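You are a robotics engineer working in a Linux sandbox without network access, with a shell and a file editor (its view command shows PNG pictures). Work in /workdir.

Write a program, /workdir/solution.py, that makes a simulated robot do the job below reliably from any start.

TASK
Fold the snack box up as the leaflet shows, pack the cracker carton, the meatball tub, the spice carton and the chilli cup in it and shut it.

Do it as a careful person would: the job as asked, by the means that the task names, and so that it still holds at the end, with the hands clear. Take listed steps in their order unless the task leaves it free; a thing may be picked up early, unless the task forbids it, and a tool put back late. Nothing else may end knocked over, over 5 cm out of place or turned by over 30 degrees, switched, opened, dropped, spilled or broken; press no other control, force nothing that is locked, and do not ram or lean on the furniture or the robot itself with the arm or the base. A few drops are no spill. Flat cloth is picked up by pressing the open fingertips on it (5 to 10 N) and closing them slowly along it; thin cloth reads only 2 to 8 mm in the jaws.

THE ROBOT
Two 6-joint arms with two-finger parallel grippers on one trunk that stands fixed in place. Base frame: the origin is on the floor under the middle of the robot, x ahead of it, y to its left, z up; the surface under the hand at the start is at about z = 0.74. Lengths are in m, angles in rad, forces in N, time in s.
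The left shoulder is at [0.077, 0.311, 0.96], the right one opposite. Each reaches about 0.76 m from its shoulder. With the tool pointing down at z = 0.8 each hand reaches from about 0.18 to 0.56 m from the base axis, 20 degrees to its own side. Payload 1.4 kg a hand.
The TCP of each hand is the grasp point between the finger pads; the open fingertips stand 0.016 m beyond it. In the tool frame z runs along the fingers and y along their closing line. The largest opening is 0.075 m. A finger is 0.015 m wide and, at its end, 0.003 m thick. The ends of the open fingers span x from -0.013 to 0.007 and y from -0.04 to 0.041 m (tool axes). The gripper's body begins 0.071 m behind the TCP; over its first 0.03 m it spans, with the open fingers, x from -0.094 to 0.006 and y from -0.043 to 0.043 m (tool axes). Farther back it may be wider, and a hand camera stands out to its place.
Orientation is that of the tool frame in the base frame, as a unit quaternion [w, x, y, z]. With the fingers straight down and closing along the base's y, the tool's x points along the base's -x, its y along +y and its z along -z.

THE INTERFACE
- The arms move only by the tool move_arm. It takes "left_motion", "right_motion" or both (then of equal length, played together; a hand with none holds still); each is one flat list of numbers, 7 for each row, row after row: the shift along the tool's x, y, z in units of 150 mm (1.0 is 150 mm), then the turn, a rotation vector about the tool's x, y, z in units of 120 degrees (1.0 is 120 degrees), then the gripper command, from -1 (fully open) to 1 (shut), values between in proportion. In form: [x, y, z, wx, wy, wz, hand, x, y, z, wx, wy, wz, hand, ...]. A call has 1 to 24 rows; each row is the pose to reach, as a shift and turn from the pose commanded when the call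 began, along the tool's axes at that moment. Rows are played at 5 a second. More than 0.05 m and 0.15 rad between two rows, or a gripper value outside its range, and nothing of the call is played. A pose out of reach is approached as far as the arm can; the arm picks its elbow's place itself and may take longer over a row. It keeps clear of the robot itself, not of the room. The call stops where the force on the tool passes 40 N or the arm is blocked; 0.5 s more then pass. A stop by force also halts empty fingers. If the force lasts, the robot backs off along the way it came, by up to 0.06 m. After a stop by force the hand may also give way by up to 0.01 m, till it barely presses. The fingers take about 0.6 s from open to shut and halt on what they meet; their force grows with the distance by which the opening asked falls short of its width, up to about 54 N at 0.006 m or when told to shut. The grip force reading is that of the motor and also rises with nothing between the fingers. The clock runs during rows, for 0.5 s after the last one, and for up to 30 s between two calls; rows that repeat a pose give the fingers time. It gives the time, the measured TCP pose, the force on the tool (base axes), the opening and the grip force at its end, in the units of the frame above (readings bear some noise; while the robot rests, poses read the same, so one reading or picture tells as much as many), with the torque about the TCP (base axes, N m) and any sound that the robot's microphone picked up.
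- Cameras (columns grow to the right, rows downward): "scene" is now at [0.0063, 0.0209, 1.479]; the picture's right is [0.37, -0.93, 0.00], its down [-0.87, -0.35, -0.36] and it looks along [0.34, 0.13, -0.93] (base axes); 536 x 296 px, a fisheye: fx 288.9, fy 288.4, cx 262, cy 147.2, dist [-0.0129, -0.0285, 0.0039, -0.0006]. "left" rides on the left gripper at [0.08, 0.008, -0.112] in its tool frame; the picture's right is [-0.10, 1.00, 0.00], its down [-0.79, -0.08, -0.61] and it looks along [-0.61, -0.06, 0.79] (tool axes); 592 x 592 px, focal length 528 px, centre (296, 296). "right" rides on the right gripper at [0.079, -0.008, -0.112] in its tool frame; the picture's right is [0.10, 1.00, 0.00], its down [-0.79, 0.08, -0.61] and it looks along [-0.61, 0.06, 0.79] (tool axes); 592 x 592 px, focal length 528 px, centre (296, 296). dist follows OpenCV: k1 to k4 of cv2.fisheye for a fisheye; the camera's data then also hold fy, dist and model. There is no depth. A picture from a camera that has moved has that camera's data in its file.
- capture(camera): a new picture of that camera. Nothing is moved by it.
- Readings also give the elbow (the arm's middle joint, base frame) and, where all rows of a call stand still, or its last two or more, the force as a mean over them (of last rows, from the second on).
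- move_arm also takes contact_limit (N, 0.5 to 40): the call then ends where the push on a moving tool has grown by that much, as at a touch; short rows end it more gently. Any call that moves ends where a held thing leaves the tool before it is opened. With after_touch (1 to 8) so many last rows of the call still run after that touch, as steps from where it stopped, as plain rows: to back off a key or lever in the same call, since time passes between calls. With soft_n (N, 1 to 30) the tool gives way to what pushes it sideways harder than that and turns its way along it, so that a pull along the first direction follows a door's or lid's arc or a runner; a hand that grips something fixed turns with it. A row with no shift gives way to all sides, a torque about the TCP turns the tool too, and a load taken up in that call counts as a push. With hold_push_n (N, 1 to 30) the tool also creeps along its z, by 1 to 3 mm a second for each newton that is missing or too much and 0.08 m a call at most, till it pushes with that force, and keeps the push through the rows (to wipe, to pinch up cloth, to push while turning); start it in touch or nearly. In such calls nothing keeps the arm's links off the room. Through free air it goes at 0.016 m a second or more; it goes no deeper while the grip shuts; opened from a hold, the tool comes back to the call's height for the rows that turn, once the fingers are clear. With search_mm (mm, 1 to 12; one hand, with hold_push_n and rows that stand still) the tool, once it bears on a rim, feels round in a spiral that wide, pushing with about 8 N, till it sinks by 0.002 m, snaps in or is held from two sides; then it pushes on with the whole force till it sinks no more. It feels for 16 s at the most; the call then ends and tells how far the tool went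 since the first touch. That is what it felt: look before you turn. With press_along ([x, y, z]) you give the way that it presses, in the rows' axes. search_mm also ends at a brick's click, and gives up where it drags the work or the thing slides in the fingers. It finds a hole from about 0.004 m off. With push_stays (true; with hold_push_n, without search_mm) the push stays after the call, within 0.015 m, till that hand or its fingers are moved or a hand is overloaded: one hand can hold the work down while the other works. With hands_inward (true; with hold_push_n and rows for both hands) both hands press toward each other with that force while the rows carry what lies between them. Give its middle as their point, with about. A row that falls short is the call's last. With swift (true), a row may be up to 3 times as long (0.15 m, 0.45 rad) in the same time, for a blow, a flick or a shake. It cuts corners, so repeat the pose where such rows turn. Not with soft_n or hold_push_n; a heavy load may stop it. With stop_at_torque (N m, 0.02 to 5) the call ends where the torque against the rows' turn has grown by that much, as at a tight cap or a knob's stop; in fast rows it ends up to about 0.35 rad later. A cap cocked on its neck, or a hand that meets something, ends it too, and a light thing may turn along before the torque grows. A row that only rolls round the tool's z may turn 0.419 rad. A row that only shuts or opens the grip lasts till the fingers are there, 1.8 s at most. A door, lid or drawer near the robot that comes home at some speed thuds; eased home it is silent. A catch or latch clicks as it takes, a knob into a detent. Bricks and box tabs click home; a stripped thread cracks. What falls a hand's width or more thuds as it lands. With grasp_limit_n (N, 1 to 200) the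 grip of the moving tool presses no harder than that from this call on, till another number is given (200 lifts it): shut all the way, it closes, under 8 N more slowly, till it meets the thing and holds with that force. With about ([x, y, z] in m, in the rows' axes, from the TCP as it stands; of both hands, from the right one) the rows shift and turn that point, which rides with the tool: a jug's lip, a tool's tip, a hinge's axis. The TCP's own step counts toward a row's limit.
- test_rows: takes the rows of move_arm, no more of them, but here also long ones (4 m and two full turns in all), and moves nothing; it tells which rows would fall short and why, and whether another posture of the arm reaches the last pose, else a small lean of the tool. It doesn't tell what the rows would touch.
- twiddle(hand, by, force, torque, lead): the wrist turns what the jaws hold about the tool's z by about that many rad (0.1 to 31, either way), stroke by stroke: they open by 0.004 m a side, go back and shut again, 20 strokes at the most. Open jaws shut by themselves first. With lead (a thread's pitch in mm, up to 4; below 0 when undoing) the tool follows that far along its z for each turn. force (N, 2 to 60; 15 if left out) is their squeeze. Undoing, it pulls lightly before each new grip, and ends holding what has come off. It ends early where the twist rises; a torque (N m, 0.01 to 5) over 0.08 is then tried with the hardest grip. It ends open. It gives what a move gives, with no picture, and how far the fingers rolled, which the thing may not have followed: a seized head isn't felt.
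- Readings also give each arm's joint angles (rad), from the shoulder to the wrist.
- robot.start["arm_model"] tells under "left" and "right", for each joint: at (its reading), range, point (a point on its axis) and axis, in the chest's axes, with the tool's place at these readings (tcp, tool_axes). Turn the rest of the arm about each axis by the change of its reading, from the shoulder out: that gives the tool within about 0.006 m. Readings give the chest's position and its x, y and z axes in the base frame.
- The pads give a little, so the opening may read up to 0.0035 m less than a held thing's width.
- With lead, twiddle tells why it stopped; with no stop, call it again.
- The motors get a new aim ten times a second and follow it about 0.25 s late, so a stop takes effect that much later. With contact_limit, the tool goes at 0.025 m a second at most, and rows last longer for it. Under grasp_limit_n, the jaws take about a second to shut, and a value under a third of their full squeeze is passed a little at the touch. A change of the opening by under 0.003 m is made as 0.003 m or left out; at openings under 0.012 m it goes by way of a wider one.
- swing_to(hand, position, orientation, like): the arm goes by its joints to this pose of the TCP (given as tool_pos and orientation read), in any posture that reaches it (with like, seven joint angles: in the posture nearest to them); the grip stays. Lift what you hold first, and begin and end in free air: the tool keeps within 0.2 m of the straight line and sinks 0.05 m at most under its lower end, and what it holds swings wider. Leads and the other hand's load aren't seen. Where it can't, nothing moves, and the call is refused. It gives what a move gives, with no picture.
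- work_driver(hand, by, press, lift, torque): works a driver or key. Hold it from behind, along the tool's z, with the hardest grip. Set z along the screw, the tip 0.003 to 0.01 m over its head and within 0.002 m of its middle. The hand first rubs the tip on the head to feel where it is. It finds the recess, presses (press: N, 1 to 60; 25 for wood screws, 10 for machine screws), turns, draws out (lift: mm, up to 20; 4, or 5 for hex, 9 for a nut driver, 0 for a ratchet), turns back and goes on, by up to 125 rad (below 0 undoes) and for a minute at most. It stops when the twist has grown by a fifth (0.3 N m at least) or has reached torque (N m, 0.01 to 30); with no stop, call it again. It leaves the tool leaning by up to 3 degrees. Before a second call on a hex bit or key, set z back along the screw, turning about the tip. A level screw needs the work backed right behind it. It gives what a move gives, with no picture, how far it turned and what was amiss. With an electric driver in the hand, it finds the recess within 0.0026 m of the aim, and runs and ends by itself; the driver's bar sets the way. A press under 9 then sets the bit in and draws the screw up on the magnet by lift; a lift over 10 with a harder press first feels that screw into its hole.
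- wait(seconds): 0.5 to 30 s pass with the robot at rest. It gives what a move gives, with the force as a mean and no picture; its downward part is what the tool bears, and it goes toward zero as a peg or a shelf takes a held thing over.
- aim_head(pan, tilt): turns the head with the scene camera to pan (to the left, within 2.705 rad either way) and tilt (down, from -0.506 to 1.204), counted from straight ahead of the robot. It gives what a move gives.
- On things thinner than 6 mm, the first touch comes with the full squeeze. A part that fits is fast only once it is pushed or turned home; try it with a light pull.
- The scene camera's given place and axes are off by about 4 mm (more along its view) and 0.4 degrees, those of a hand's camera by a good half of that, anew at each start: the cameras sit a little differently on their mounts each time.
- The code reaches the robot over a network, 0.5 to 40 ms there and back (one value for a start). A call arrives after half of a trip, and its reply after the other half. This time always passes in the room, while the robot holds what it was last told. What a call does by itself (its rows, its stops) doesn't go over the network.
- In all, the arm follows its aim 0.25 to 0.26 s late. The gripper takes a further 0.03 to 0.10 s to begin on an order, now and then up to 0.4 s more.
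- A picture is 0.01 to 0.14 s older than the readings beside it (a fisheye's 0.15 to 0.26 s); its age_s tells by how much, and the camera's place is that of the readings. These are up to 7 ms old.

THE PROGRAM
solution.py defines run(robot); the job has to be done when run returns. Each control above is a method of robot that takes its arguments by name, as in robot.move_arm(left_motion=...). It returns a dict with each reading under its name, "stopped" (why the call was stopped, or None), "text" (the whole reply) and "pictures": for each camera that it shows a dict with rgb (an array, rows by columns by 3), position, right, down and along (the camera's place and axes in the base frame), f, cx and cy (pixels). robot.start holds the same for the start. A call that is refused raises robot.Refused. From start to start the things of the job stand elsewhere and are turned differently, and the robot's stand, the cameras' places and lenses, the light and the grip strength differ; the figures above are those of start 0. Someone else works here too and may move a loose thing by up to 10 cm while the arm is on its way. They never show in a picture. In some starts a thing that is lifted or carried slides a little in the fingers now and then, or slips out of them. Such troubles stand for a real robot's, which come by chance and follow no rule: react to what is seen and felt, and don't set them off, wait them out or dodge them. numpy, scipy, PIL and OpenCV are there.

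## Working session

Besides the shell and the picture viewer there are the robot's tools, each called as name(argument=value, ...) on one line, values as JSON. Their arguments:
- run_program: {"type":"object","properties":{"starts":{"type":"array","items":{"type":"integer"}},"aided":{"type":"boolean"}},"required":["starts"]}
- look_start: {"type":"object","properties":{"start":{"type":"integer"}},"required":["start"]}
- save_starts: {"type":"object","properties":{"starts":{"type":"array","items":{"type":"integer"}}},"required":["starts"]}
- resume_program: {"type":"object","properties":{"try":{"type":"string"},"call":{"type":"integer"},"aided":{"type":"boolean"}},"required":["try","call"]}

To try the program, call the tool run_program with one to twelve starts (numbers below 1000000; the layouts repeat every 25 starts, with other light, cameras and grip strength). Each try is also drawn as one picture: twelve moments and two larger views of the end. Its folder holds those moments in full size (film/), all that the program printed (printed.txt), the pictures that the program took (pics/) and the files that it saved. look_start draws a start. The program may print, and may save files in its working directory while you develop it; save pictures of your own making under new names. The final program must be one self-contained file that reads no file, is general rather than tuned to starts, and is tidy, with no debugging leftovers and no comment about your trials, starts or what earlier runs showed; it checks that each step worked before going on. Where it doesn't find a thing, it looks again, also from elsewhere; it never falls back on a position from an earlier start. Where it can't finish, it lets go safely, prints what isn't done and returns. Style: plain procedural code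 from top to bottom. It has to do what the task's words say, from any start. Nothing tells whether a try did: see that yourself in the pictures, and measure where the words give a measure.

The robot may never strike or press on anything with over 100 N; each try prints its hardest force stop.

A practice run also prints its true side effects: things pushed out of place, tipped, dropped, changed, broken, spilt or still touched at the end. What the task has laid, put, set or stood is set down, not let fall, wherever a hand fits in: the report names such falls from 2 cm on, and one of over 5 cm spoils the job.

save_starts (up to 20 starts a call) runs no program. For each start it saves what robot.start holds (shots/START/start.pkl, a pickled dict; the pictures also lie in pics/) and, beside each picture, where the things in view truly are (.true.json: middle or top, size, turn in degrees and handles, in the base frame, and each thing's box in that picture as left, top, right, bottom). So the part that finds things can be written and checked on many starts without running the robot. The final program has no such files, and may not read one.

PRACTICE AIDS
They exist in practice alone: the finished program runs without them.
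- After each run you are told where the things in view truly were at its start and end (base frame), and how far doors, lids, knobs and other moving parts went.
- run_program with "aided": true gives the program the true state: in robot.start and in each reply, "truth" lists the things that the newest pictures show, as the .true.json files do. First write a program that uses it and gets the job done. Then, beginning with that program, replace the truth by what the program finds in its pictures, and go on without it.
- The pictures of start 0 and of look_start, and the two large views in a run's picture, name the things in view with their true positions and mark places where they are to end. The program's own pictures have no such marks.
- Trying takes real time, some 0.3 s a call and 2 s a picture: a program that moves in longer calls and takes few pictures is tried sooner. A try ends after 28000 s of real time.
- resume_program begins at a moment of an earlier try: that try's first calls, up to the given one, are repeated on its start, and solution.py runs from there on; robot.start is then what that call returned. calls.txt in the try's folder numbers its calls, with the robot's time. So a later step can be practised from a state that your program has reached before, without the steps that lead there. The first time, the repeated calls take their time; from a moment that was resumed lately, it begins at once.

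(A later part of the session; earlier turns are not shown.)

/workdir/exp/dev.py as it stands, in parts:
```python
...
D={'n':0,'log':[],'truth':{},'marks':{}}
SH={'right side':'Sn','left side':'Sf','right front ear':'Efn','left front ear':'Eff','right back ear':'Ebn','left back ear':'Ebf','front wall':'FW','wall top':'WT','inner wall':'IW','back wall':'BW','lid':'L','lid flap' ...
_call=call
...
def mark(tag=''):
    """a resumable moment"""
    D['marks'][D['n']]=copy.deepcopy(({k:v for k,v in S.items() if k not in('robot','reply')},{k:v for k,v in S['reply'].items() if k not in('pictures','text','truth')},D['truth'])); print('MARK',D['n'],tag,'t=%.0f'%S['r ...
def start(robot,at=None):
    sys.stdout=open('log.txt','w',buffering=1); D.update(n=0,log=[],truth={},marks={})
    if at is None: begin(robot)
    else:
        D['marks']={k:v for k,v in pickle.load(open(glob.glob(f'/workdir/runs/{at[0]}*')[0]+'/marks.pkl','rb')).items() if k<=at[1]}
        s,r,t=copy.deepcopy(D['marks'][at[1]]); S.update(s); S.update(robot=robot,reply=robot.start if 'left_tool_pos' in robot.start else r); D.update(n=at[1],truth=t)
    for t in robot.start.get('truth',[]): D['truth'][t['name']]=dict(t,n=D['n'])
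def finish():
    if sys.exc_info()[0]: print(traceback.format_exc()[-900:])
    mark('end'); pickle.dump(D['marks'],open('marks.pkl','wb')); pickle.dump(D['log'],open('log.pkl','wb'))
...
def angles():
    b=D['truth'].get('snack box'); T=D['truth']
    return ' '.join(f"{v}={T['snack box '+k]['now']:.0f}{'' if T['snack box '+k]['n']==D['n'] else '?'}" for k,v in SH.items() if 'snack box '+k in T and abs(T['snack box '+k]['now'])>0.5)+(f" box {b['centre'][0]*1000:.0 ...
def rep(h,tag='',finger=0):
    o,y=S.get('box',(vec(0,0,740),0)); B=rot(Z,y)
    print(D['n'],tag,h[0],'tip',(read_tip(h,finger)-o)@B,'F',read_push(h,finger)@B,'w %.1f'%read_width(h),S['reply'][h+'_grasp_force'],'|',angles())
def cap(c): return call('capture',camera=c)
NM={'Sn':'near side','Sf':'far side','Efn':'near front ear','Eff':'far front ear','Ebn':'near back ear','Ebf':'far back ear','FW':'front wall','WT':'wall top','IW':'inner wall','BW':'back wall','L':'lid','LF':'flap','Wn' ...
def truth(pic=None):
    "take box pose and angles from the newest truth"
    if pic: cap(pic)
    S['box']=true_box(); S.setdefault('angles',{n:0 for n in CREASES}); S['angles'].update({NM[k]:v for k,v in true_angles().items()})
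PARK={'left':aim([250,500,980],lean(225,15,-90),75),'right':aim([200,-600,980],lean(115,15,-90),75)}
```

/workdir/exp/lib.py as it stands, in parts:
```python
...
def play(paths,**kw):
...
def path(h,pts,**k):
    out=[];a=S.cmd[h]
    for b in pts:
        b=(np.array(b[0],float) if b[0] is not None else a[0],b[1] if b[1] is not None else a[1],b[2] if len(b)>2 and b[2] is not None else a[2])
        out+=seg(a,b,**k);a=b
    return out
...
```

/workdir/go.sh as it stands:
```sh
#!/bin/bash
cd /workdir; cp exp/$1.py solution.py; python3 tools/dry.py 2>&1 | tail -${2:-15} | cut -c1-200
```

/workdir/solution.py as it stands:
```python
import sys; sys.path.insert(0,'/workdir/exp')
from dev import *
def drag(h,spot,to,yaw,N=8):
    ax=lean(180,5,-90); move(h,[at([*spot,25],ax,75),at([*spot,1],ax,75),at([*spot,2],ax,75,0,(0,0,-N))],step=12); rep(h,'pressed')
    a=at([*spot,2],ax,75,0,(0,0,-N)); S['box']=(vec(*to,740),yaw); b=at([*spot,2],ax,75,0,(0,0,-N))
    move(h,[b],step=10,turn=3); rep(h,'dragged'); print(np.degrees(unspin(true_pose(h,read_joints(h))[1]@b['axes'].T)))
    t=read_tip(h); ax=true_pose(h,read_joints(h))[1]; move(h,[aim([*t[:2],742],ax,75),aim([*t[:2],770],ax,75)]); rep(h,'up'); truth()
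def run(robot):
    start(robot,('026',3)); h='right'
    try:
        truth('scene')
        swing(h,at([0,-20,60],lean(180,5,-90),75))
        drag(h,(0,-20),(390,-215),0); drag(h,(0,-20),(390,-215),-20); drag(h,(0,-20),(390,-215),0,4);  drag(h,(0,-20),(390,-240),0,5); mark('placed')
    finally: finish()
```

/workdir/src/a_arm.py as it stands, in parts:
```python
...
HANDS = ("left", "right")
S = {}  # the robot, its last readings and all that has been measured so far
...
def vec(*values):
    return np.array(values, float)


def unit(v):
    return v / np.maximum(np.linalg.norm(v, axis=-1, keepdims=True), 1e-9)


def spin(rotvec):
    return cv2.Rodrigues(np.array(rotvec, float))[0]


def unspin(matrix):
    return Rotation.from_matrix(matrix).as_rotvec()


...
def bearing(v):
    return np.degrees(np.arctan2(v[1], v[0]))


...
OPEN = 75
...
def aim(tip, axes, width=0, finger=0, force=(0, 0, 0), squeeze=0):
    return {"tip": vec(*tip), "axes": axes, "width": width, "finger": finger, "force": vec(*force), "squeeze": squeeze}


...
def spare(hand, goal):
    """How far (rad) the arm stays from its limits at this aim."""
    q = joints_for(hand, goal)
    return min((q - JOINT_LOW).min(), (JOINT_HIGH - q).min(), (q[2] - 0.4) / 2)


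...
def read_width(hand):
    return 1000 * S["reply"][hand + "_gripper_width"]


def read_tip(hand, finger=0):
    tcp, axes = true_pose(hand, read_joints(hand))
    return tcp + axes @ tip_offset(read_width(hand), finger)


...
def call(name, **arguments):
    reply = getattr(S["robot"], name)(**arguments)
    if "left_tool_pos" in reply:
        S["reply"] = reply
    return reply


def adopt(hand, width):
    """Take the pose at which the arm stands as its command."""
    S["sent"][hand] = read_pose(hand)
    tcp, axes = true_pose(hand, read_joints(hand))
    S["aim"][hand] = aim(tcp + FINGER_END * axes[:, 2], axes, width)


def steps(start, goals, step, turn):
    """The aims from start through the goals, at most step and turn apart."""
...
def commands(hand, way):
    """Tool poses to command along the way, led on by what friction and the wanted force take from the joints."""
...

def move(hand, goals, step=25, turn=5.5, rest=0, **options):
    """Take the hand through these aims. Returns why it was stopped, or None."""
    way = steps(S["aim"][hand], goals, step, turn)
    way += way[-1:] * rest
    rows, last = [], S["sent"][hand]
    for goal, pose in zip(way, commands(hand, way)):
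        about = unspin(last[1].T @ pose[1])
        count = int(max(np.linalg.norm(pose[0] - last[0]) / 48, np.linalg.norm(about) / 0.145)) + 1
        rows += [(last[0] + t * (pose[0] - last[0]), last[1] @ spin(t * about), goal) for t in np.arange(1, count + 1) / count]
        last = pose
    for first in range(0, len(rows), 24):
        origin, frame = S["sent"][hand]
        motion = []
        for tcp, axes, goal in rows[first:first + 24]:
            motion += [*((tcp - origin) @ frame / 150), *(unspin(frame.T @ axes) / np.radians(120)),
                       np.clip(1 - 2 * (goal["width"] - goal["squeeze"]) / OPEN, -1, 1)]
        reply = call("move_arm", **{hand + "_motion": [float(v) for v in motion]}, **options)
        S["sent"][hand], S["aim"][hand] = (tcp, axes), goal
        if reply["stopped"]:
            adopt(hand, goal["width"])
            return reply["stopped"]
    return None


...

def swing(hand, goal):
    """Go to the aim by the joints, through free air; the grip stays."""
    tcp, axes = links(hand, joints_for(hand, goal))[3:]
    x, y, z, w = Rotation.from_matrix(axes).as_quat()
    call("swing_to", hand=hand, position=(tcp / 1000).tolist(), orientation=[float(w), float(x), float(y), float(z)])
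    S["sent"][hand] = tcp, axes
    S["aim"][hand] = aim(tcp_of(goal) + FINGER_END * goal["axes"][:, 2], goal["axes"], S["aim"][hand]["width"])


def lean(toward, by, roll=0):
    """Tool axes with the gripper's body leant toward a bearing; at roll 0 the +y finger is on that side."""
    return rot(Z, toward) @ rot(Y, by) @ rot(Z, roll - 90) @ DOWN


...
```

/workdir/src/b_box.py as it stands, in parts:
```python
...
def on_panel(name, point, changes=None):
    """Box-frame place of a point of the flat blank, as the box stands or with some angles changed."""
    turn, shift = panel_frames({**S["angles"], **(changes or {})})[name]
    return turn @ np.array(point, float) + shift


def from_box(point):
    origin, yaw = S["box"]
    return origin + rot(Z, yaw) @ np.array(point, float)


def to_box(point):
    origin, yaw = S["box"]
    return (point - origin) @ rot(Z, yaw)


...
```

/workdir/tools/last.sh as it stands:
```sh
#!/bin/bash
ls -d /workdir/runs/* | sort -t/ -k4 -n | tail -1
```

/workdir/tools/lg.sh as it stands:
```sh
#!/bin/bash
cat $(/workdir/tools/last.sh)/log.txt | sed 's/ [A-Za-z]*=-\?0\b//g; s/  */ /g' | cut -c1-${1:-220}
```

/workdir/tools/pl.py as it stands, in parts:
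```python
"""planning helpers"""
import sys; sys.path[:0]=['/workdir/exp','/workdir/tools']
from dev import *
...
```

```bash
cd /workdir; python3 - <<'E'
s=open('src/a_arm.py').read()
a=s.index('def move(hand'); b=s.index('def swing(')
s=s[:a]+'''def play(ways, **options):
    """Take one or both hands along ways of equal length. Returns why they were stopped, or None."""
    poses = {hand: [S["sent"][hand]] + commands(hand, way) for hand, way in ways.items()}
    rows = []
    for i in range(len(next(iter(ways.values())))):
        legs = {hand: (p[i + 1][0] - p[i][0], unspin(p[i][1].T @ p[i + 1][1])) for hand, p in poses.items()}
        count = 1 + int(max(max(np.linalg.norm(shift) / 48, np.linalg.norm(about) / 0.145) for shift, about in legs.values()))
        for t in np.arange(1, count + 1) / count:
            rows.append({hand: (poses[hand][i][0] + t * shift, poses[hand][i][1] @ spin(t * about), ways[hand][i])
                         for hand, (shift, about) in legs.items()})
    for first in range(0, len(rows), 24):
        motions = {hand + "_motion": [] for hand in ways}
        for row in rows[first:first + 24]:
            for hand, (tcp, axes, goal) in row.items():
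                origin, frame = S["sent"][hand]
                grip = np.clip(1 - 2 * (goal["width"] - goal["squeeze"]) / OPEN, -1, 1)
                motions[hand + "_motion"] += vec(*((tcp - origin) @ frame / 150), *np.degrees(unspin(frame.T @ axes)) / 120, grip).tolist()
        stopped = call("move_arm", **motions, **options)["stopped"]
        for hand, (tcp, axes, goal) in row.items():
            S["sent"][hand], S["aim"][hand] = (tcp, axes), goal
            if stopped:
                adopt(hand, goal["width"] - goal["squeeze"])
        if stopped:
            return stopped
    return None


def move(hand, goals, step=25, turn=5.5, rest=0, **options):
    way = steps(S["aim"][hand], goals, step, turn)
    return play({hand: way + way[-1:] * rest}, **options)


'''+s[b:]
open('src/a_arm.py','w').write(s)
E
cat > src/d_fold.py <<'E'


# ------------------------------------------------------------------ pressing and sliding

TABLE_FRICTION = 0.28


def press(hand, spot, axes, force, width=0, height=2):
    """From above the spot (box frame), come down on it lightly and then bear on it."""
    move(hand, [at([*spot, height + 15], axes, width)])
    move(hand, [at([*spot, height - 1], axes, width), at([*spot, height], axes, width, 0, (0, 0, -force))], step=6)


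def lift_off(hand, by=30):
    """Take the load off where the fingertips stand, then raise them."""
    goal = S["aim"][hand]
    tip = read_tip(hand, goal["finger"])
    move(hand, [aim(tip + up * Z, goal["axes"], goal["width"], goal["finger"]) for up in (0, 4, by)], step=15)


def slide(hands, origin, yaw):
    """Slide the box to a new place under the hands that bear on it."""
    first, first_yaw = S["box"]
    held = {hand: (to_box(read_tip(hand)) * [1, 1, 0] + [0, 0, 2], S["aim"][hand]) for hand in hands}
    count = 2 + int(max(np.linalg.norm(origin - first), 4 * abs(yaw - first_yaw)) / 10)
    ways = {hand: [] for hand in hands}
    for t in np.arange(1, count + 1) / count:
        S["box"] = first + t * (origin - first), first_yaw + t * (yaw - first_yaw)
        for hand, (spot, goal) in held.items():
            tip = from_box(spot)
            along = unit((tip - (ways[hand][-1]["tip"] if ways[hand] else read_tip(hand))) * [1, 1, 0])
            ways[hand].append(aim(tip, goal["axes"], goal["width"], 0, (TABLE_FRICTION * along - Z) * abs(goal["force"][2])))
    play(ways)
E
cat > exp/f2.py <<'E'
import sys; sys.path.insert(0,'/workdir/exp')
from dev import *
def stroke(h,name,along,s=15,amax=40,Fd=20,N=15,sq=8,inc=(8,16,24,32,40)):
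    parent,crease,out,outline=PANELS[name]; out=vec(*out,0); az=bearing(out); th=S['angles'][name]
    L=(np.array(outline)@out[:2]).max(); hinge=vec(*crease,0)@out
    if name=='inner wall': L=183.5; hinge=WALL_Y; th+=S['angles']['wall top']
    L-=hinge
    pt=lambda u,z:out*(hinge+u)+np.cross(Z,out)*along+z*Z
    roll=max((0,180),key=lambda r:min(spare(h,at(pt(-s,2),lean(az,-a,r),64,-1 if r==0 else 1)) for a in(0,amax))); f=-1 if roll==0 else 1
    R=lambda a:lean(az,-a,roll); w=s+L*np.cos(np.radians(th))
    move(h,[at(pt(w-s+9,20),R(-6),w+2,-f)],grasp_limit_n=N)
    move(h,[at(pt(w-s+9,-1),R(-6),w+2,-f),at(pt(w-s+9,0),R(-6),w+2,-f,(0,0,-3)),at(pt(w-s,0),R(-6),w+2,-f,-3*Z-2*out)],step=5); rep(h,'edge',-f)
    u=to_box(read_tip(h,-f))@out-hinge-(w+2)
    move(h,[at(pt(u,2),R(-1.8),w+2,f,(0,0,-4)),at(pt(u,2),R(-4),w+2,f,(0,0,-Fd))]); rep(h,'in',f)
    move(h,[at(pt(u+1,2),R(-4),w,f,(0,0,-Fd),sq)],rest=2); rep(h,'shut',f)
    w=read_width(h); a0=-4
    for a in inc:
        move(h,[at(pt(u+1,2),R(a),w-3*a/40,f,(0,0,-Fd),sq)],turn=5); rep(h,a,f)
        if S['reply'][h+'_grasp_force']<4: break
    t=to_box(read_tip(h,f))*[1,1,0]
    move(h,[at(t+2*Z,R(a),w+3,f,(0,0,-6)),at(t+2*Z,R(a),w+8,f),at(t+25*Z,R(a),w+8,f)],step=15); rep(h,'rest',f); truth()
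def run(robot):
    start(robot,('027',17)); h='right'
    try:
        truth('scene')
        move(h,[at([0,-200,40],lean(180,5,-90),0)]); press(h,(0,-200),lean(180,5,-90),7)
        swing('left',at([0,110,60],lean(110,35,-90))); press('left',(0,110),lean(110,35,-90),7)
        for o,y in(((390,-225),15),((390,-240),0)):
            slide(HANDS,vec(*o,740),y); rep('left'); rep(h)
        lift_off('left'); lift_off(h); swing('left',PARK['left']); truth('scene'); print(angles()); mark('placed')
        for name,along in(('far side',0),('near side',0),('inner wall',0),('flap',0)):
            print(name); 
            for k in range(2):
                if k==0:
                    out=vec(*PANELS[name][2],0); az=bearing(out); p=on_panel(name,[*PANELS[name][1],0])+80*Z
                    swing(h,max((at(p,lean(az,0,r),0) for r in(0,180)),key=lambda g:spare(h,g)))
                stroke(h,name,along)
    finally: finish()
E
./go.sh f2
```

```text
(no output)
```

resume_program(try="runs/027_start4", call=17, aided=true)

```text
start 4: the program ran to its end; ended at 139 s after 75 calls; force stops 0; side effects: none; picture: runs/028_start4/film.png
truly, at the start (base frame, m): snack box middle [0.392, -0.187, 0.741], turned -180.0 degrees; cracker carton middle [0.344, 0.103, 0.761], turned 144.0 degrees; snack box inside top [0.392, -0.189, 0.743], turned -180.0 degrees; meatball tub middle [0.513, 0.233, 0.762], turned 144.0 degrees; spice carton middle [0.437, 0.128, 0.76], turned 144.0 degrees; chilli cup middle [0.414, 0.225, 0.761], turned 144.0 degrees; snack box right front ear middle [0.275, -0.08, 0.741], turned to -0.0 degrees (shut 90.0, open 0.0); snack box right side middle [0.275, -0.187, 0.741], turned to 0.0 degrees (shut 90.0, open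 0.0); goods board middle [0.426, 0.173, 0.746], turned 144.0 degrees; snack box front wall middle [0.391, -0.081, 0.741], turned to -0.0 degrees (shut 90.0, open 0.0); snack box wall top middle [0.391, -0.053, 0.741], turned to -0.0 degrees (shut 90.0, open 0.0); snack box inner wall middle [0.391, -0.025, 0.741], turned to -0.0 degrees (shut 90.0, open 0.0); snack box right back ear middle [0.276, -0.293, 0.741], turned to 0.0 degrees (shut 90.0, open 0.0); snack box back wall middle [0.392, -0.293, 0.741], turned to -0.0 degrees (shut 90.0, open 0.0); snack box left front ear middle [0.507, -0.079, 0.741], turned to -0.0 degrees (shut 90.0, open 0.0); snack box left side middle [0.508, -0.186, 0.741], turned to 0.0 degrees (shut 90.0, open 0.0)
truly, at the end (base frame, m): snack box middle [0.376, -0.233, 0.742], turned -179.0 degrees; cracker carton middle [0.344, 0.103, 0.761], turned 144.0 degrees; snack box inside top [0.376, -0.234, 0.743], turned -179.0 degrees; meatball tub middle [0.513, 0.233, 0.762], turned 144.0 degrees; spice carton middle [0.437, 0.128, 0.76], turned 144.0 degrees; chilli cup middle [0.414, 0.225, 0.761], turned 144.0 degrees; snack box lid flap middle [0.38, -0.536, 0.746], turned to 13.5 degrees (shut 90.0, open 0.0); snack box lid middle [0.379, -0.44, 0.741], turned to 0.0 degrees (shut 90.0, open 0.0); snack box right lid wing middle [0.273, -0.445, 0.742], turned to 0.1 degrees (shut 90.0, open 0.0); snack box left lid wing middle [0.485, -0.441, 0.742], turned to 0.0 degrees (shut 90.0, open 0.0); snack box back wall middle [0.377, -0.339, 0.742], turned to 0.0 degrees (shut 90.0, open 0.0); snack box left back ear middle [0.493, -0.337, 0.747], turned to 0.0 degrees (shut 90.0, open 0.0); snack box right back ear middle [0.261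, -0.34, 0.742], turned to 0.0 degrees (shut 90.0, open 0.0); snack box left side middle [0.491, -0.231, 0.747], turned to 12.9 degrees (shut 90.0, open 0.0); snack box right side middle [0.259, -0.235, 0.742], turned to 0.1 degrees (shut 90.0, open 0.0); snack box leaflet middle [0.692, -0.283, 0.873], turned -102.0 degrees
truly, parts that move: snack box right front ear turns from 90 (shut) to 0 (open) degrees: -0 at the start, -0 to -0 on the way, 0 at the end; snack box right side turns from 90 (shut) to 0 (open) degrees: 0 at the start, 0 to 0.1 on the way, 0.1 at the end; snack box front wall turns from 90 (shut) to 0 (open) degrees: -0 at the start, -0 to 0.1 on the way, -0 at the end; snack box wall top turns from 90 (shut) to 0 (open) degrees: -0 at the start, -0 to 11.4 on the way, 0.3 at the end; snack box inner wall turns from 90 (shut) to 0 (open) degrees: -0 at the start, -0.2 to 11.3 on the way, -0.2 at the end; snack box right back ear turns from 90 (shut) to 0 (open) degrees: 0 at the start, 0 to 0 on the way, 0 at the end; snack box back wall turns from 90 (shut) to 0 (open) degrees: -0 at the start, -0 to -0 on the way, 0 at the end; snack box left front ear turns from 90 (shut) to 0 (open) degrees: -0 at the start, -0 to -0 on the way, -0 at the end
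```

```bash
cd /workdir; tools/lg.sh
```

```text
25 l tip [ 6.8 110.2 4.5] F [-3.3 0.4 -5.8] w 0.0 33.2 | box 389 -223 1 y6 t0
25 r tip [ -24.8 -193.7 0.8] F [ 4. -0. -6.8] w 0.0 40.4 | box 389 -223 1 y6 t0
26 l tip [ -5.7 116.7 3.4] F [ 4.5 -4.2 -11.8] w 0.0 33.5 | box 387 -235 1 y0 t0
26 r tip [ -14.1 -194.4 2.4] F [-2.7 -0.5 -6.6] w 0.0 39.5 | box 387 -235 1 y0 t0
 box 386 -235 1 y0 t0
MARK 30 placed t=42
far side
33 edge r tip [142.1 1.9 -0.9] F [-2.4 -0.1 -1.7] w 66.3 1.5 | box 386 -235 1 y0 t0
34 in r tip [78.5 0.9 -1. ] F [ -0.5 0.1 -19.5] w 65.5 0.0 | box 386 -235 1 y0 t0
35 shut r tip [85.2 2.3 -1.4] F [ -0.4 -0.2 -17.3] w 56.3 0.1 | box 386 -235 0 y0 t0
36 8 r tip [82.6 3.3 -0.9] F [ -0.5 -0.2 -17.5] w 54.8 14.1 | Sf=14 box 386 -235 0 y0 t0
37 16 r tip [80.7 2.7 -1.2] F [ -1.3 -0.2 -15.9] w 54.1 10.9 | Sf=23 box 386 -235 0 y0 t0
38 24 r tip [79.3 3.5 -2.4] F [ -2.6 0. -13.9] w 45.7 0.1 | Sf=10 box 384 -235 0 y0 t0
39 rest r tip [79.1 0.8 24.6] F [-1.1 0.6 2.9] w 64.3 0.1 | Sf=10 box 382 -235 1 y0 t0
41 edge r tip [141.7 2.4 -1. ] F [-2.4 -0.2 -1.7] w 64.6 1.3 | Sf=10 box 382 -235 1 y0 t0
42 in r tip [79.8 1.7 -0.9] F [ -0.4 -0. -19.7] w 64.0 0.0 | Sf=10 box 382 -235 1 y0 t0
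43 shut r tip [86.2 1.2 -1.5] F [ -0.3 -0.3 -17.7] w 54.6 0.1 | Sf=10 box 383 -235 0 y0 t0
44 8 r tip [86.6 3.5 -0.8] F [ -0.7 -0.2 -16.8] w 48.0 6.0 | Sf=23 box 381 -235 0 y1 t0
45 16 r tip [86. 4.1 -1.1] F [ -1.1 -0.2 -15.9] w 46.0 4.9 | Sf=30 box 380 -235 0 y1 t0
46 24 r tip [83.1 3.8 -2.2] F [ -2.9 0.1 -13.2] w 45.7 3.8 | Sf=38 box 380 -235 0 y1 t0
47 rest r tip [83.1 0.9 24.8] F [-1.4 0.9 2.8] w 62.8 0.1 | Sf=13 box 376 -235 1 y1 t0
near side
50 edge r tip [-148.6 -2.6 0.3] F [ 3. -0.3 -5.5] w 66.1 1.1 | Sf=13 box 376 -235 1 y1 t0
 >> 51 right hand out of reach, approached as far as the arm can: row 5 (row 5: the arm would meet the robot's body; short by 0.007 m and 0.017 rad)
51 in r tip [-87.2 1.2 2.2] F [ 2.4 -1.3 -23.4] w 65.5 0.0 | Sf=13 box 376 -235 1 y1 t0
52 shut r tip [-92.2 1.1 1.6] F [ 3.1 -2.1 -28.3] w 55.2 0.2 | Sf=13 box 373 -235 0 y1 t0
53 8 r tip [-92. 0.1 2.2] F [ -0.2 -0.1 -20.4] w 47.5 0.1 | Sf=13 box 374 -234 0 y1 t0
54 rest r tip [-76. 5.1 34.3] F [-0.3 -0.3 -5.4] w 63.8 0.1 | Sf=13 box 375 -234 1 y1 t0
56 edge r tip [-111.9 9.1 6. ] F [ 0.6 -0.4 -10.7] w 66.8 0.1 | Sf=13 box 375 -234 1 y1 t0
57 in r tip [-46.3 5.4 5.4] F [ 3.7 -2. -26.4] w 66.5 0.2 | Sf=13 box 375 -234 1 y1 t0
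58 shut r tip [-55.3 4.3 3.4] F [ 4.4 -2.9 -30.9] w 56.3 0.0 | Sf=13 box 375 -234 0 y1 t0
59 8 r tip [-56.8 3.8 1.9] F [ 0.1 -0.8 -22.1] w 46.6 0.1 | Sf=13 box 374 -234 0 y1 t0
60 rest r tip [-41. 9.4 36.8] F [ 0.2 -0.5 -6.7] w 64.5 0.2 | Sf=13 box 375 -234 1 y1 t0
inner wall
63 edge r tip [ -0.4 185.8 -0.1] F [ 0.3 -2.4 -2. ] w 69.8 1.3 | Sf=13 box 375 -234 1 y1 t0
64 in r tip [ 0.3 118.2 -0.4] F [ 0.2 -0.8 -18.5] w 69.0 0.0 | Sf=13 box 375 -234 1 y1 t0
65 shut r tip [ 0. 125.3 -0.1] F [ 0.5 -0.4 -16.7] w 61.1 9.0 | Sf=13 box 375 -232 1 y1 t0
66 8 r tip [ 0.9 122.8 0.1] F [ 0. -0.4 -18.1] w 59.8 9.8 | Sf=13 WT=8 IW=7 box 375 -232 1 y1 t0
67 16 r tip [ 0.6 125.8 0.1] F [ -0.1 -1.5 -15.9] w 54.4 6.8 | Sf=13 WT=11 IW=11 box 375 -233 1 y1 t0
68 24 r tip [ 1. 126.8 0.3] F [ -0.2 -1.9 -15. ] w 50.5 0.0 | Sf=13 box 375 -235 1 y1 t0
69 rest r tip [ -0.5 126.7 25.5] F [ 0.4 -1. 2.1] w 69.4 0.1 | Sf=13 box 375 -236 1 y1 t0
71 edge r tip [ -2. 186.2 0.1] F [ 0.4 -2.4 -1.9] w 69.8 1.2 | Sf=13 box 375 -236 1 y1 t0
72 in r tip [ -2.5 120.6 -0.6] F [ 0.3 -1. -18.1] w 69.1 0.0 | Sf=13 box 375 -236 1 y1 t0
73 shut r tip [ -2.4 126.2 -0.2] F [ 0.5 -0.5 -16.6] w 60.9 4.7 | Sf=13 box 375 -233 1 y1 t0
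74 8 r tip [ -1.7 123.5 0.1] F [ 0.2 -0.6 -17.7] w 59.8 9.5 | Sf=13 WT=8 IW=7 box 375 -233 1 y1 t0
75 16 r tip [ -1.3 126.7 0.5] F [ 0.1 -1.1 -16.4] w 51.9 0.0 | Sf=13 box 376 -236 1 y1 t0
76 rest r tip [ -2.8 126.7 24.7] F [ 0.5 -1. 2.6] w 69.0 0.1 | Sf=13 box 376 -237 1 y1 t0
flap
79 edge r tip [ -0.4 -325.9 -0.3] F [ 0.4 2.4 -2.2] w 57.1 1.5 | Sf=13 box 376 -237 1 y1 t0
80 in r tip [ -1. -272.8 -1.3] F [ 0.1 0.8 -18.6] w 56.9 0.0 | Sf=13 box 376 -237 1 y1 t0
81 shut r tip [ 0.1 -273.7 -0.7] F [ 0.5 0.7 -16. ] w 52.6 13.6 | Sf=13 box 376 -238 1 y1 t0
82 8 r tip [ -0. -272.1 -0.7] F [ 0. 0.1 -18.1] w 52.0 9.8 | Sf=13 LF=15 box 376 -238 1 y1 t0
83 16 r tip [ -0.3 -272.1 -0.5] F [ -0. 0.6 -17. ] w 50.5 9.1 | Sf=13 LF=25 box 376 -238 1 y1 t0
84 24 r tip [ 0.2 -274.6 -0.3] F [ -0.2 1.5 -15.6] w 44.4 2.7 | Sf=13 LF=31 box 376 -235 1 y1 t0
85 rest r tip [ -2.1 -274.5 25.3] F [0.5 1.2 1.8] w 61.3 0.0 | Sf=13 LF=11 box 376 -235 1 y1 t0
87 edge r tip [ -1.2 -326.4 -0.6] F [ 0.4 2.5 -1.8] w 58.7 0.9 | Sf=13 LF=11 box 376 -235 1 y1 t0
88 in r tip [ -1.3 -271.1 -1.7] F [ 0.1 0.9 -17.5] w 58.3 0.1 | Sf=13 LF=11 box 376 -235 1 y1 t0
89 shut r tip [ -1.1 -275.7 -0.9] F [ 0.4 0.5 -15.5] w 51.6 10.4 | Sf=13 LF=11 box 376 -237 1 y1 t0
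90 8 r tip [ -0.6 -273.1 -0.6] F [ 0. 0. -18.] w 50.4 11.6 | Sf=13 LF=26 box 376 -237 1 y1 t0
91 16 r tip [ -0.3 -275.8 -0.5] F [ -0.1 0.9 -16. ] w 43.9 3.7 | Sf=13 LF=34 box 376 -234 1 y1 t0
92 rest r tip [ -2.1 -274.4 24.3] F [0.4 1. 2.7] w 60.3 0.0 | Sf=13 LF=14 box 376 -233 1 y1 t0
MARK 92 end t=139
```

```bash
cd /workdir; cat > exp/f3.py <<'E'
import sys; sys.path.insert(0,'/workdir/exp')
from dev import *
def stroke(h,name,along,N=8,Fd=22,s=17,amax=40,sq=14,inc=(10,20,30,40),turn=3):
    parent,crease,out,outline=PANELS[name]; out=vec(*out,0); az=bearing(out); th=S['angles'][name]
    L=(np.array(outline)@out[:2]).max(); hinge=vec(*crease,0)@out
    if name=='inner wall': L=183.5; hinge=WALL_Y; th+=S['angles']['wall top']
    L-=hinge
    pt=lambda u,z:out*(hinge+u)+np.cross(Z,out)*along+z*Z
    roll=max((0,180),key=lambda r:min(spare(h,at(pt(-s,2),lean(az,-a,r),64,-1 if r==0 else 1)) for a in(0,amax))); f=-1 if roll==0 else 1
    R=lambda a:lean(az,-a,roll); w=s+L*np.cos(np.radians(th))
    g=at(pt(w-s+9,30),R(-5),w+2,-f)
    if np.linalg.norm(unspin(g['axes'].T@S['aim'][h]['axes']))>1: swing(h,at(pt(w-s+9,70),R(-5),w+2,-f))
    move(h,[g],grasp_limit_n=N)
    move(h,[at(pt(w-s+9,-1),R(-5),w+2,-f),at(pt(w-s+9,0),R(-5),w+2,-f,(0,0,-3)),at(pt(w-s,0),R(-5),w+2,-f,-3*Z-2*out)],step=6)
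    u=to_box(read_tip(h,-f))@out-hinge-(w+2)
    move(h,[at(pt(u,2),R(-1.8),w+2,f,(0,0,-4)),at(pt(u,2),R(-4),w+2,f,(0,0,-Fd))]); rep(h,'in',f)
    move(h,[at(pt(u+1,2),R(-4),w,f,(0,0,-Fd),sq)],rest=3); rep(h,'shut',f)
    w=read_width(h)
    for a in inc:
        move(h,[at(pt(u+1,2),R(a),w-3*a/40,f,(0,0,-Fd),sq)],turn=turn); rep(h,a,f)
        if read_width(h)<w-3*a/40-sq+1: break
    t=to_box(read_tip(h,f))*[1,1,0]; w=read_width(h)
    move(h,[at(t+2*Z,R(a),w+3,f,(0,0,-6)),at(t+2*Z,R(a),w+8,f),at(t+25*Z,R(a),w+8,f)],step=15); print('rest',angles()); truth()
def run(robot):
    start(robot,('028',30)); h='right'
    try:
        truth('scene')
        for name,along,N,Fd in(('far side',0,8,22),('inner wall',0,8,22),('flap',0,6,20),('far wing',-220,10,25)):
            print(name,N,Fd); stroke(h,name,along,N,Fd)
            if name=='inner wall': stroke(h,name,along,N,Fd)
    finally: finish()
E
./go.sh f3
```

```text
(no output)
```

resume_program(try="runs/028_start4", call=30, aided=true)

```text
start 4: the program ran to its end; ended at 113 s after 41 calls; force stops 0; side effects: none; picture: runs/029_start4/film.png
truly, at the start (base frame, m): snack box middle [0.392, -0.187, 0.741], turned -180.0 degrees; cracker carton middle [0.344, 0.103, 0.761], turned 144.0 degrees; snack box inside top [0.392, -0.189, 0.743], turned -180.0 degrees; meatball tub middle [0.513, 0.233, 0.762], turned 144.0 degrees; spice carton middle [0.437, 0.128, 0.76], turned 144.0 degrees; chilli cup middle [0.414, 0.225, 0.761], turned 144.0 degrees; snack box right front ear middle [0.275, -0.08, 0.741], turned to -0.0 degrees (shut 90.0, open 0.0); snack box right side middle [0.275, -0.187, 0.741], turned to 0.0 degrees (shut 90.0, open 0.0); goods board middle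 [0.426, 0.173, 0.746], turned 144.0 degrees; snack box front wall middle [0.391, -0.081, 0.741], turned to -0.0 degrees (shut 90.0, open 0.0); snack box wall top middle [0.391, -0.053, 0.741], turned to -0.0 degrees (shut 90.0, open 0.0); snack box inner wall middle [0.391, -0.025, 0.741], turned to -0.0 degrees (shut 90.0, open 0.0); snack box right back ear middle [0.276, -0.293, 0.741], turned to 0.0 degrees (shut 90.0, open 0.0); snack box back wall middle [0.392, -0.293, 0.741], turned to -0.0 degrees (shut 90.0, open 0.0); snack box left front ear middle [0.507, -0.079, 0.741], turned to -0.0 degrees (shut 90.0, open 0.0); snack box left side middle [0.508, -0.186, 0.741], turned to 0.0 degrees (shut 90.0, open 0.0)
truly, at the end (base frame, m): snack box middle [0.384, -0.234, 0.742], turned 180.0 degrees; cracker carton middle [0.344, 0.103, 0.761], turned 144.0 degrees; snack box inside top [0.384, -0.236, 0.743], turned 180.0 degrees; meatball tub middle [0.513, 0.233, 0.762], turned 144.0 degrees; spice carton middle [0.437, 0.128, 0.76], turned 144.0 degrees; chilli cup middle [0.414, 0.225, 0.761], turned 144.0 degrees; snack box left lid wing middle [0.488, -0.445, 0.746], turned to 14.8 degrees (shut 90.0, open 0.0); snack box lid middle [0.383, -0.441, 0.741], turned to 0.0 degrees (shut 90.0, open 0.0); snack box left back ear middle [0.499, -0.34, 0.742], turned to 0.0 degrees (shut 90.0, open 0.0); snack box lid flap middle [0.382, -0.538, 0.742], turned to 0.1 degrees (shut 90.0, open 0.0); snack box back wall middle [0.383, -0.34, 0.742], turned to -0.0 degrees (shut 90.0, open 0.0); snack box right lid wing middle [0.277, -0.444, 0.742], turned to 0.0 degrees (shut 90.0, open 0.0); snack box left side middle [0.5, -0.235, 0.742], turned to 0.0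 degrees (shut 90.0, open 0.0); snack box right back ear middle [0.267, -0.339, 0.742], turned to 0.0 degrees (shut 90.0, open 0.0); snack box leaflet middle [0.692, -0.283, 0.873], turned -102.0 degrees; snack box right side middle [0.268, -0.233, 0.742], turned to 0.0 degrees (shut 90.0, open 0.0)
truly, parts that move: snack box right front ear turns from 90 (shut) to 0 (open) degrees: -0 at the start, -0 to 0.1 on the way, 0.1 at the end; snack box right side turns from 90 (shut) to 0 (open) degrees: 0 at the start, 0 to 0 on the way, 0 at the end; snack box front wall turns from 90 (shut) to 0 (open) degrees: -0 at the start, -0.1 to 0.1 on the way, -0 at the end; snack box wall top turns from 90 (shut) to 0 (open) degrees: -0 at the start, -0 to 34.7 on the way, 11.6 at the end; snack box inner wall turns from 90 (shut) to 0 (open) degrees: -0 at the start, -1.3 to 14.6 on the way, -1.2 at the end; snack box right back ear turns from 90 (shut) to 0 (open) degrees: 0 at the start, 0 to 0 on the way, 0 at the end; snack box back wall turns from 90 (shut) to 0 (open) degrees: -0 at the start, -0.1 to -0 on the way, -0 at the end; snack box left front ear turns from 90 (shut) to 0 (open) degrees: -0 at the start, -0 to 0.2 on the way, 0.2 at the end
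```

```bash
cd /workdir; tools/lg.sh
```

```text
far side 8 22
35 in r tip [76.8 2. -1.6] F [ -0.5 0.1 -20.9] w 67.5 0.3 | box 386 -235 1 y0 t0
36 shut r tip [84.4 1.8 -1.7] F [ 0.1 -0.1 -18.1] w 57.1 7.1 | box 387 -235 0 y0 t0
37 10 r tip [82.9 4.3 -1.4] F [ -0.4 -0.3 -18.1] w 41.5 0.1 | box 386 -235 0 y0 t0
rest box 385 -235 1 y0 t0
inner wall 8 22
42 in r tip [ -0.8 120.6 -1.5] F [ 0.2 -1. -20.2] w 71.6 0.1 | box 385 -235 1 y0 t0
43 shut r tip [ -0.4 125. -0.6] F [ 0.6 -0.4 -18.8] w 63.8 10.0 | box 385 -231 1 y0 t0
44 10 r tip [ -0. 121.9 -0.4] F [ 0.1 -0.5 -20. ] w 62.8 5.4 | WT=9 IW=8 box 385 -231 1 y0 t0
45 20 r tip [ 0.1 124.4 -0.4] F [ -0.1 -1.4 -17.8] w 57.1 8.9 | WT=14 IW=14 box 385 -232 1 y0 t0
46 30 r tip [ -0.6 124.9 0. ] F [ -0.3 -1.8 -16.7] w 47.3 0.1 | WT=4 IW=-1 box 385 -234 1 y0 t0
rest WT=4 IW=-1 box 385 -234 1 y0 t0
50 in r tip [ -1.3 120.4 -1.4] F [ 0.3 -1. -20.3] w 71.4 0.1 | WT=4 IW=-1 box 385 -234 1 y0 t0
51 shut r tip [ -1. 124.9 -0.6] F [ 0.6 -0.4 -18.5] w 63.4 10.3 | WT=4 IW=-1 box 385 -230 1 y0 t0
52 10 r tip [ -0.4 121.5 -0.6] F [ 0.1 -0.6 -19.8] w 62.5 4.9 | WT=14 IW=6 box 385 -230 1 y0 t0
53 20 r tip [ -0.7 122.7 -0.3] F [ 0. -1. -18.6] w 59.4 5.3 | WT=19 IW=11 box 385 -230 1 y0 t0
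54 30 r tip [ -0.8 123.3 -0.2] F [ -0. -1.9 -17.5] w 56.1 5.1 | WT=26 IW=15 box 385 -231 1 y0 t0
55 40 r tip [ -1.6 124.5 -1.2] F [ -0.4 -2.4 -18.6] w 52.8 5.4 | WT=35 IW=14 box 385 -233 1 y0 t0
rest WT=12 IW=-1 box 385 -233 1 y0 t0
flap 6 20
59 in r tip [ -1.5 -270.9 -1.7] F [ 0.2 1. -18.2] w 61.1 0.0 | WT=12? IW=-1? box 385 -233 1 y0 t0
60 shut r tip [ -1.3 -272. -1. ] F [ 0.5 0.6 -15.5] w 58.7 3.4 | WT=12? IW=-1? box 385 -234 1 y0 t0
61 10 r tip [ -1.2 -270.4 -0.8] F [ -0.3 -0.8 -16.8] w 43.7 0.1 | WT=12? IW=-1? box 385 -234 1 y0 t0
rest WT=12? IW=-1? box 385 -235 1 y0 t0
far wing 10 25
66 in r tip [ 73.7 -220.8 -3.2] F [ -0.7 -0.3 -23.2] w 59.5 0.2 | WT=12? IW=-1? box 385 -235 1 y0 t0
67 shut r tip [ 78.8 -221.3 -2.8] F [ -0.3 -0.6 -20.7] w 52.0 14.0 | WT=12? IW=-1? box 386 -235 1 y0 t0
68 10 r tip [ 72.6 -222.3 -3.9] F [ -0.8 0.2 -21.2] w 51.2 9.4 | WT=12? IW=-1? Wf=18 box 386 -235 1 y0 t0
69 20 r tip [ 72.1 -222.4 -4.2] F [ -1.7 0.3 -19.9] w 48.1 9.2 | WT=12? IW=-1? Wf=30 box 386 -235 1 y0 t0
70 30 r tip [ 72.9 -222.5 -4.4] F [ -3. 0.6 -17.6] w 33.8 0.1 | WT=12? IW=-1? Wf=15 box 385 -235 1 y0 t0
rest WT=12? IW=-1? Wf=15 box 384 -234 1 y0 t0
MARK 71 end t=113
```

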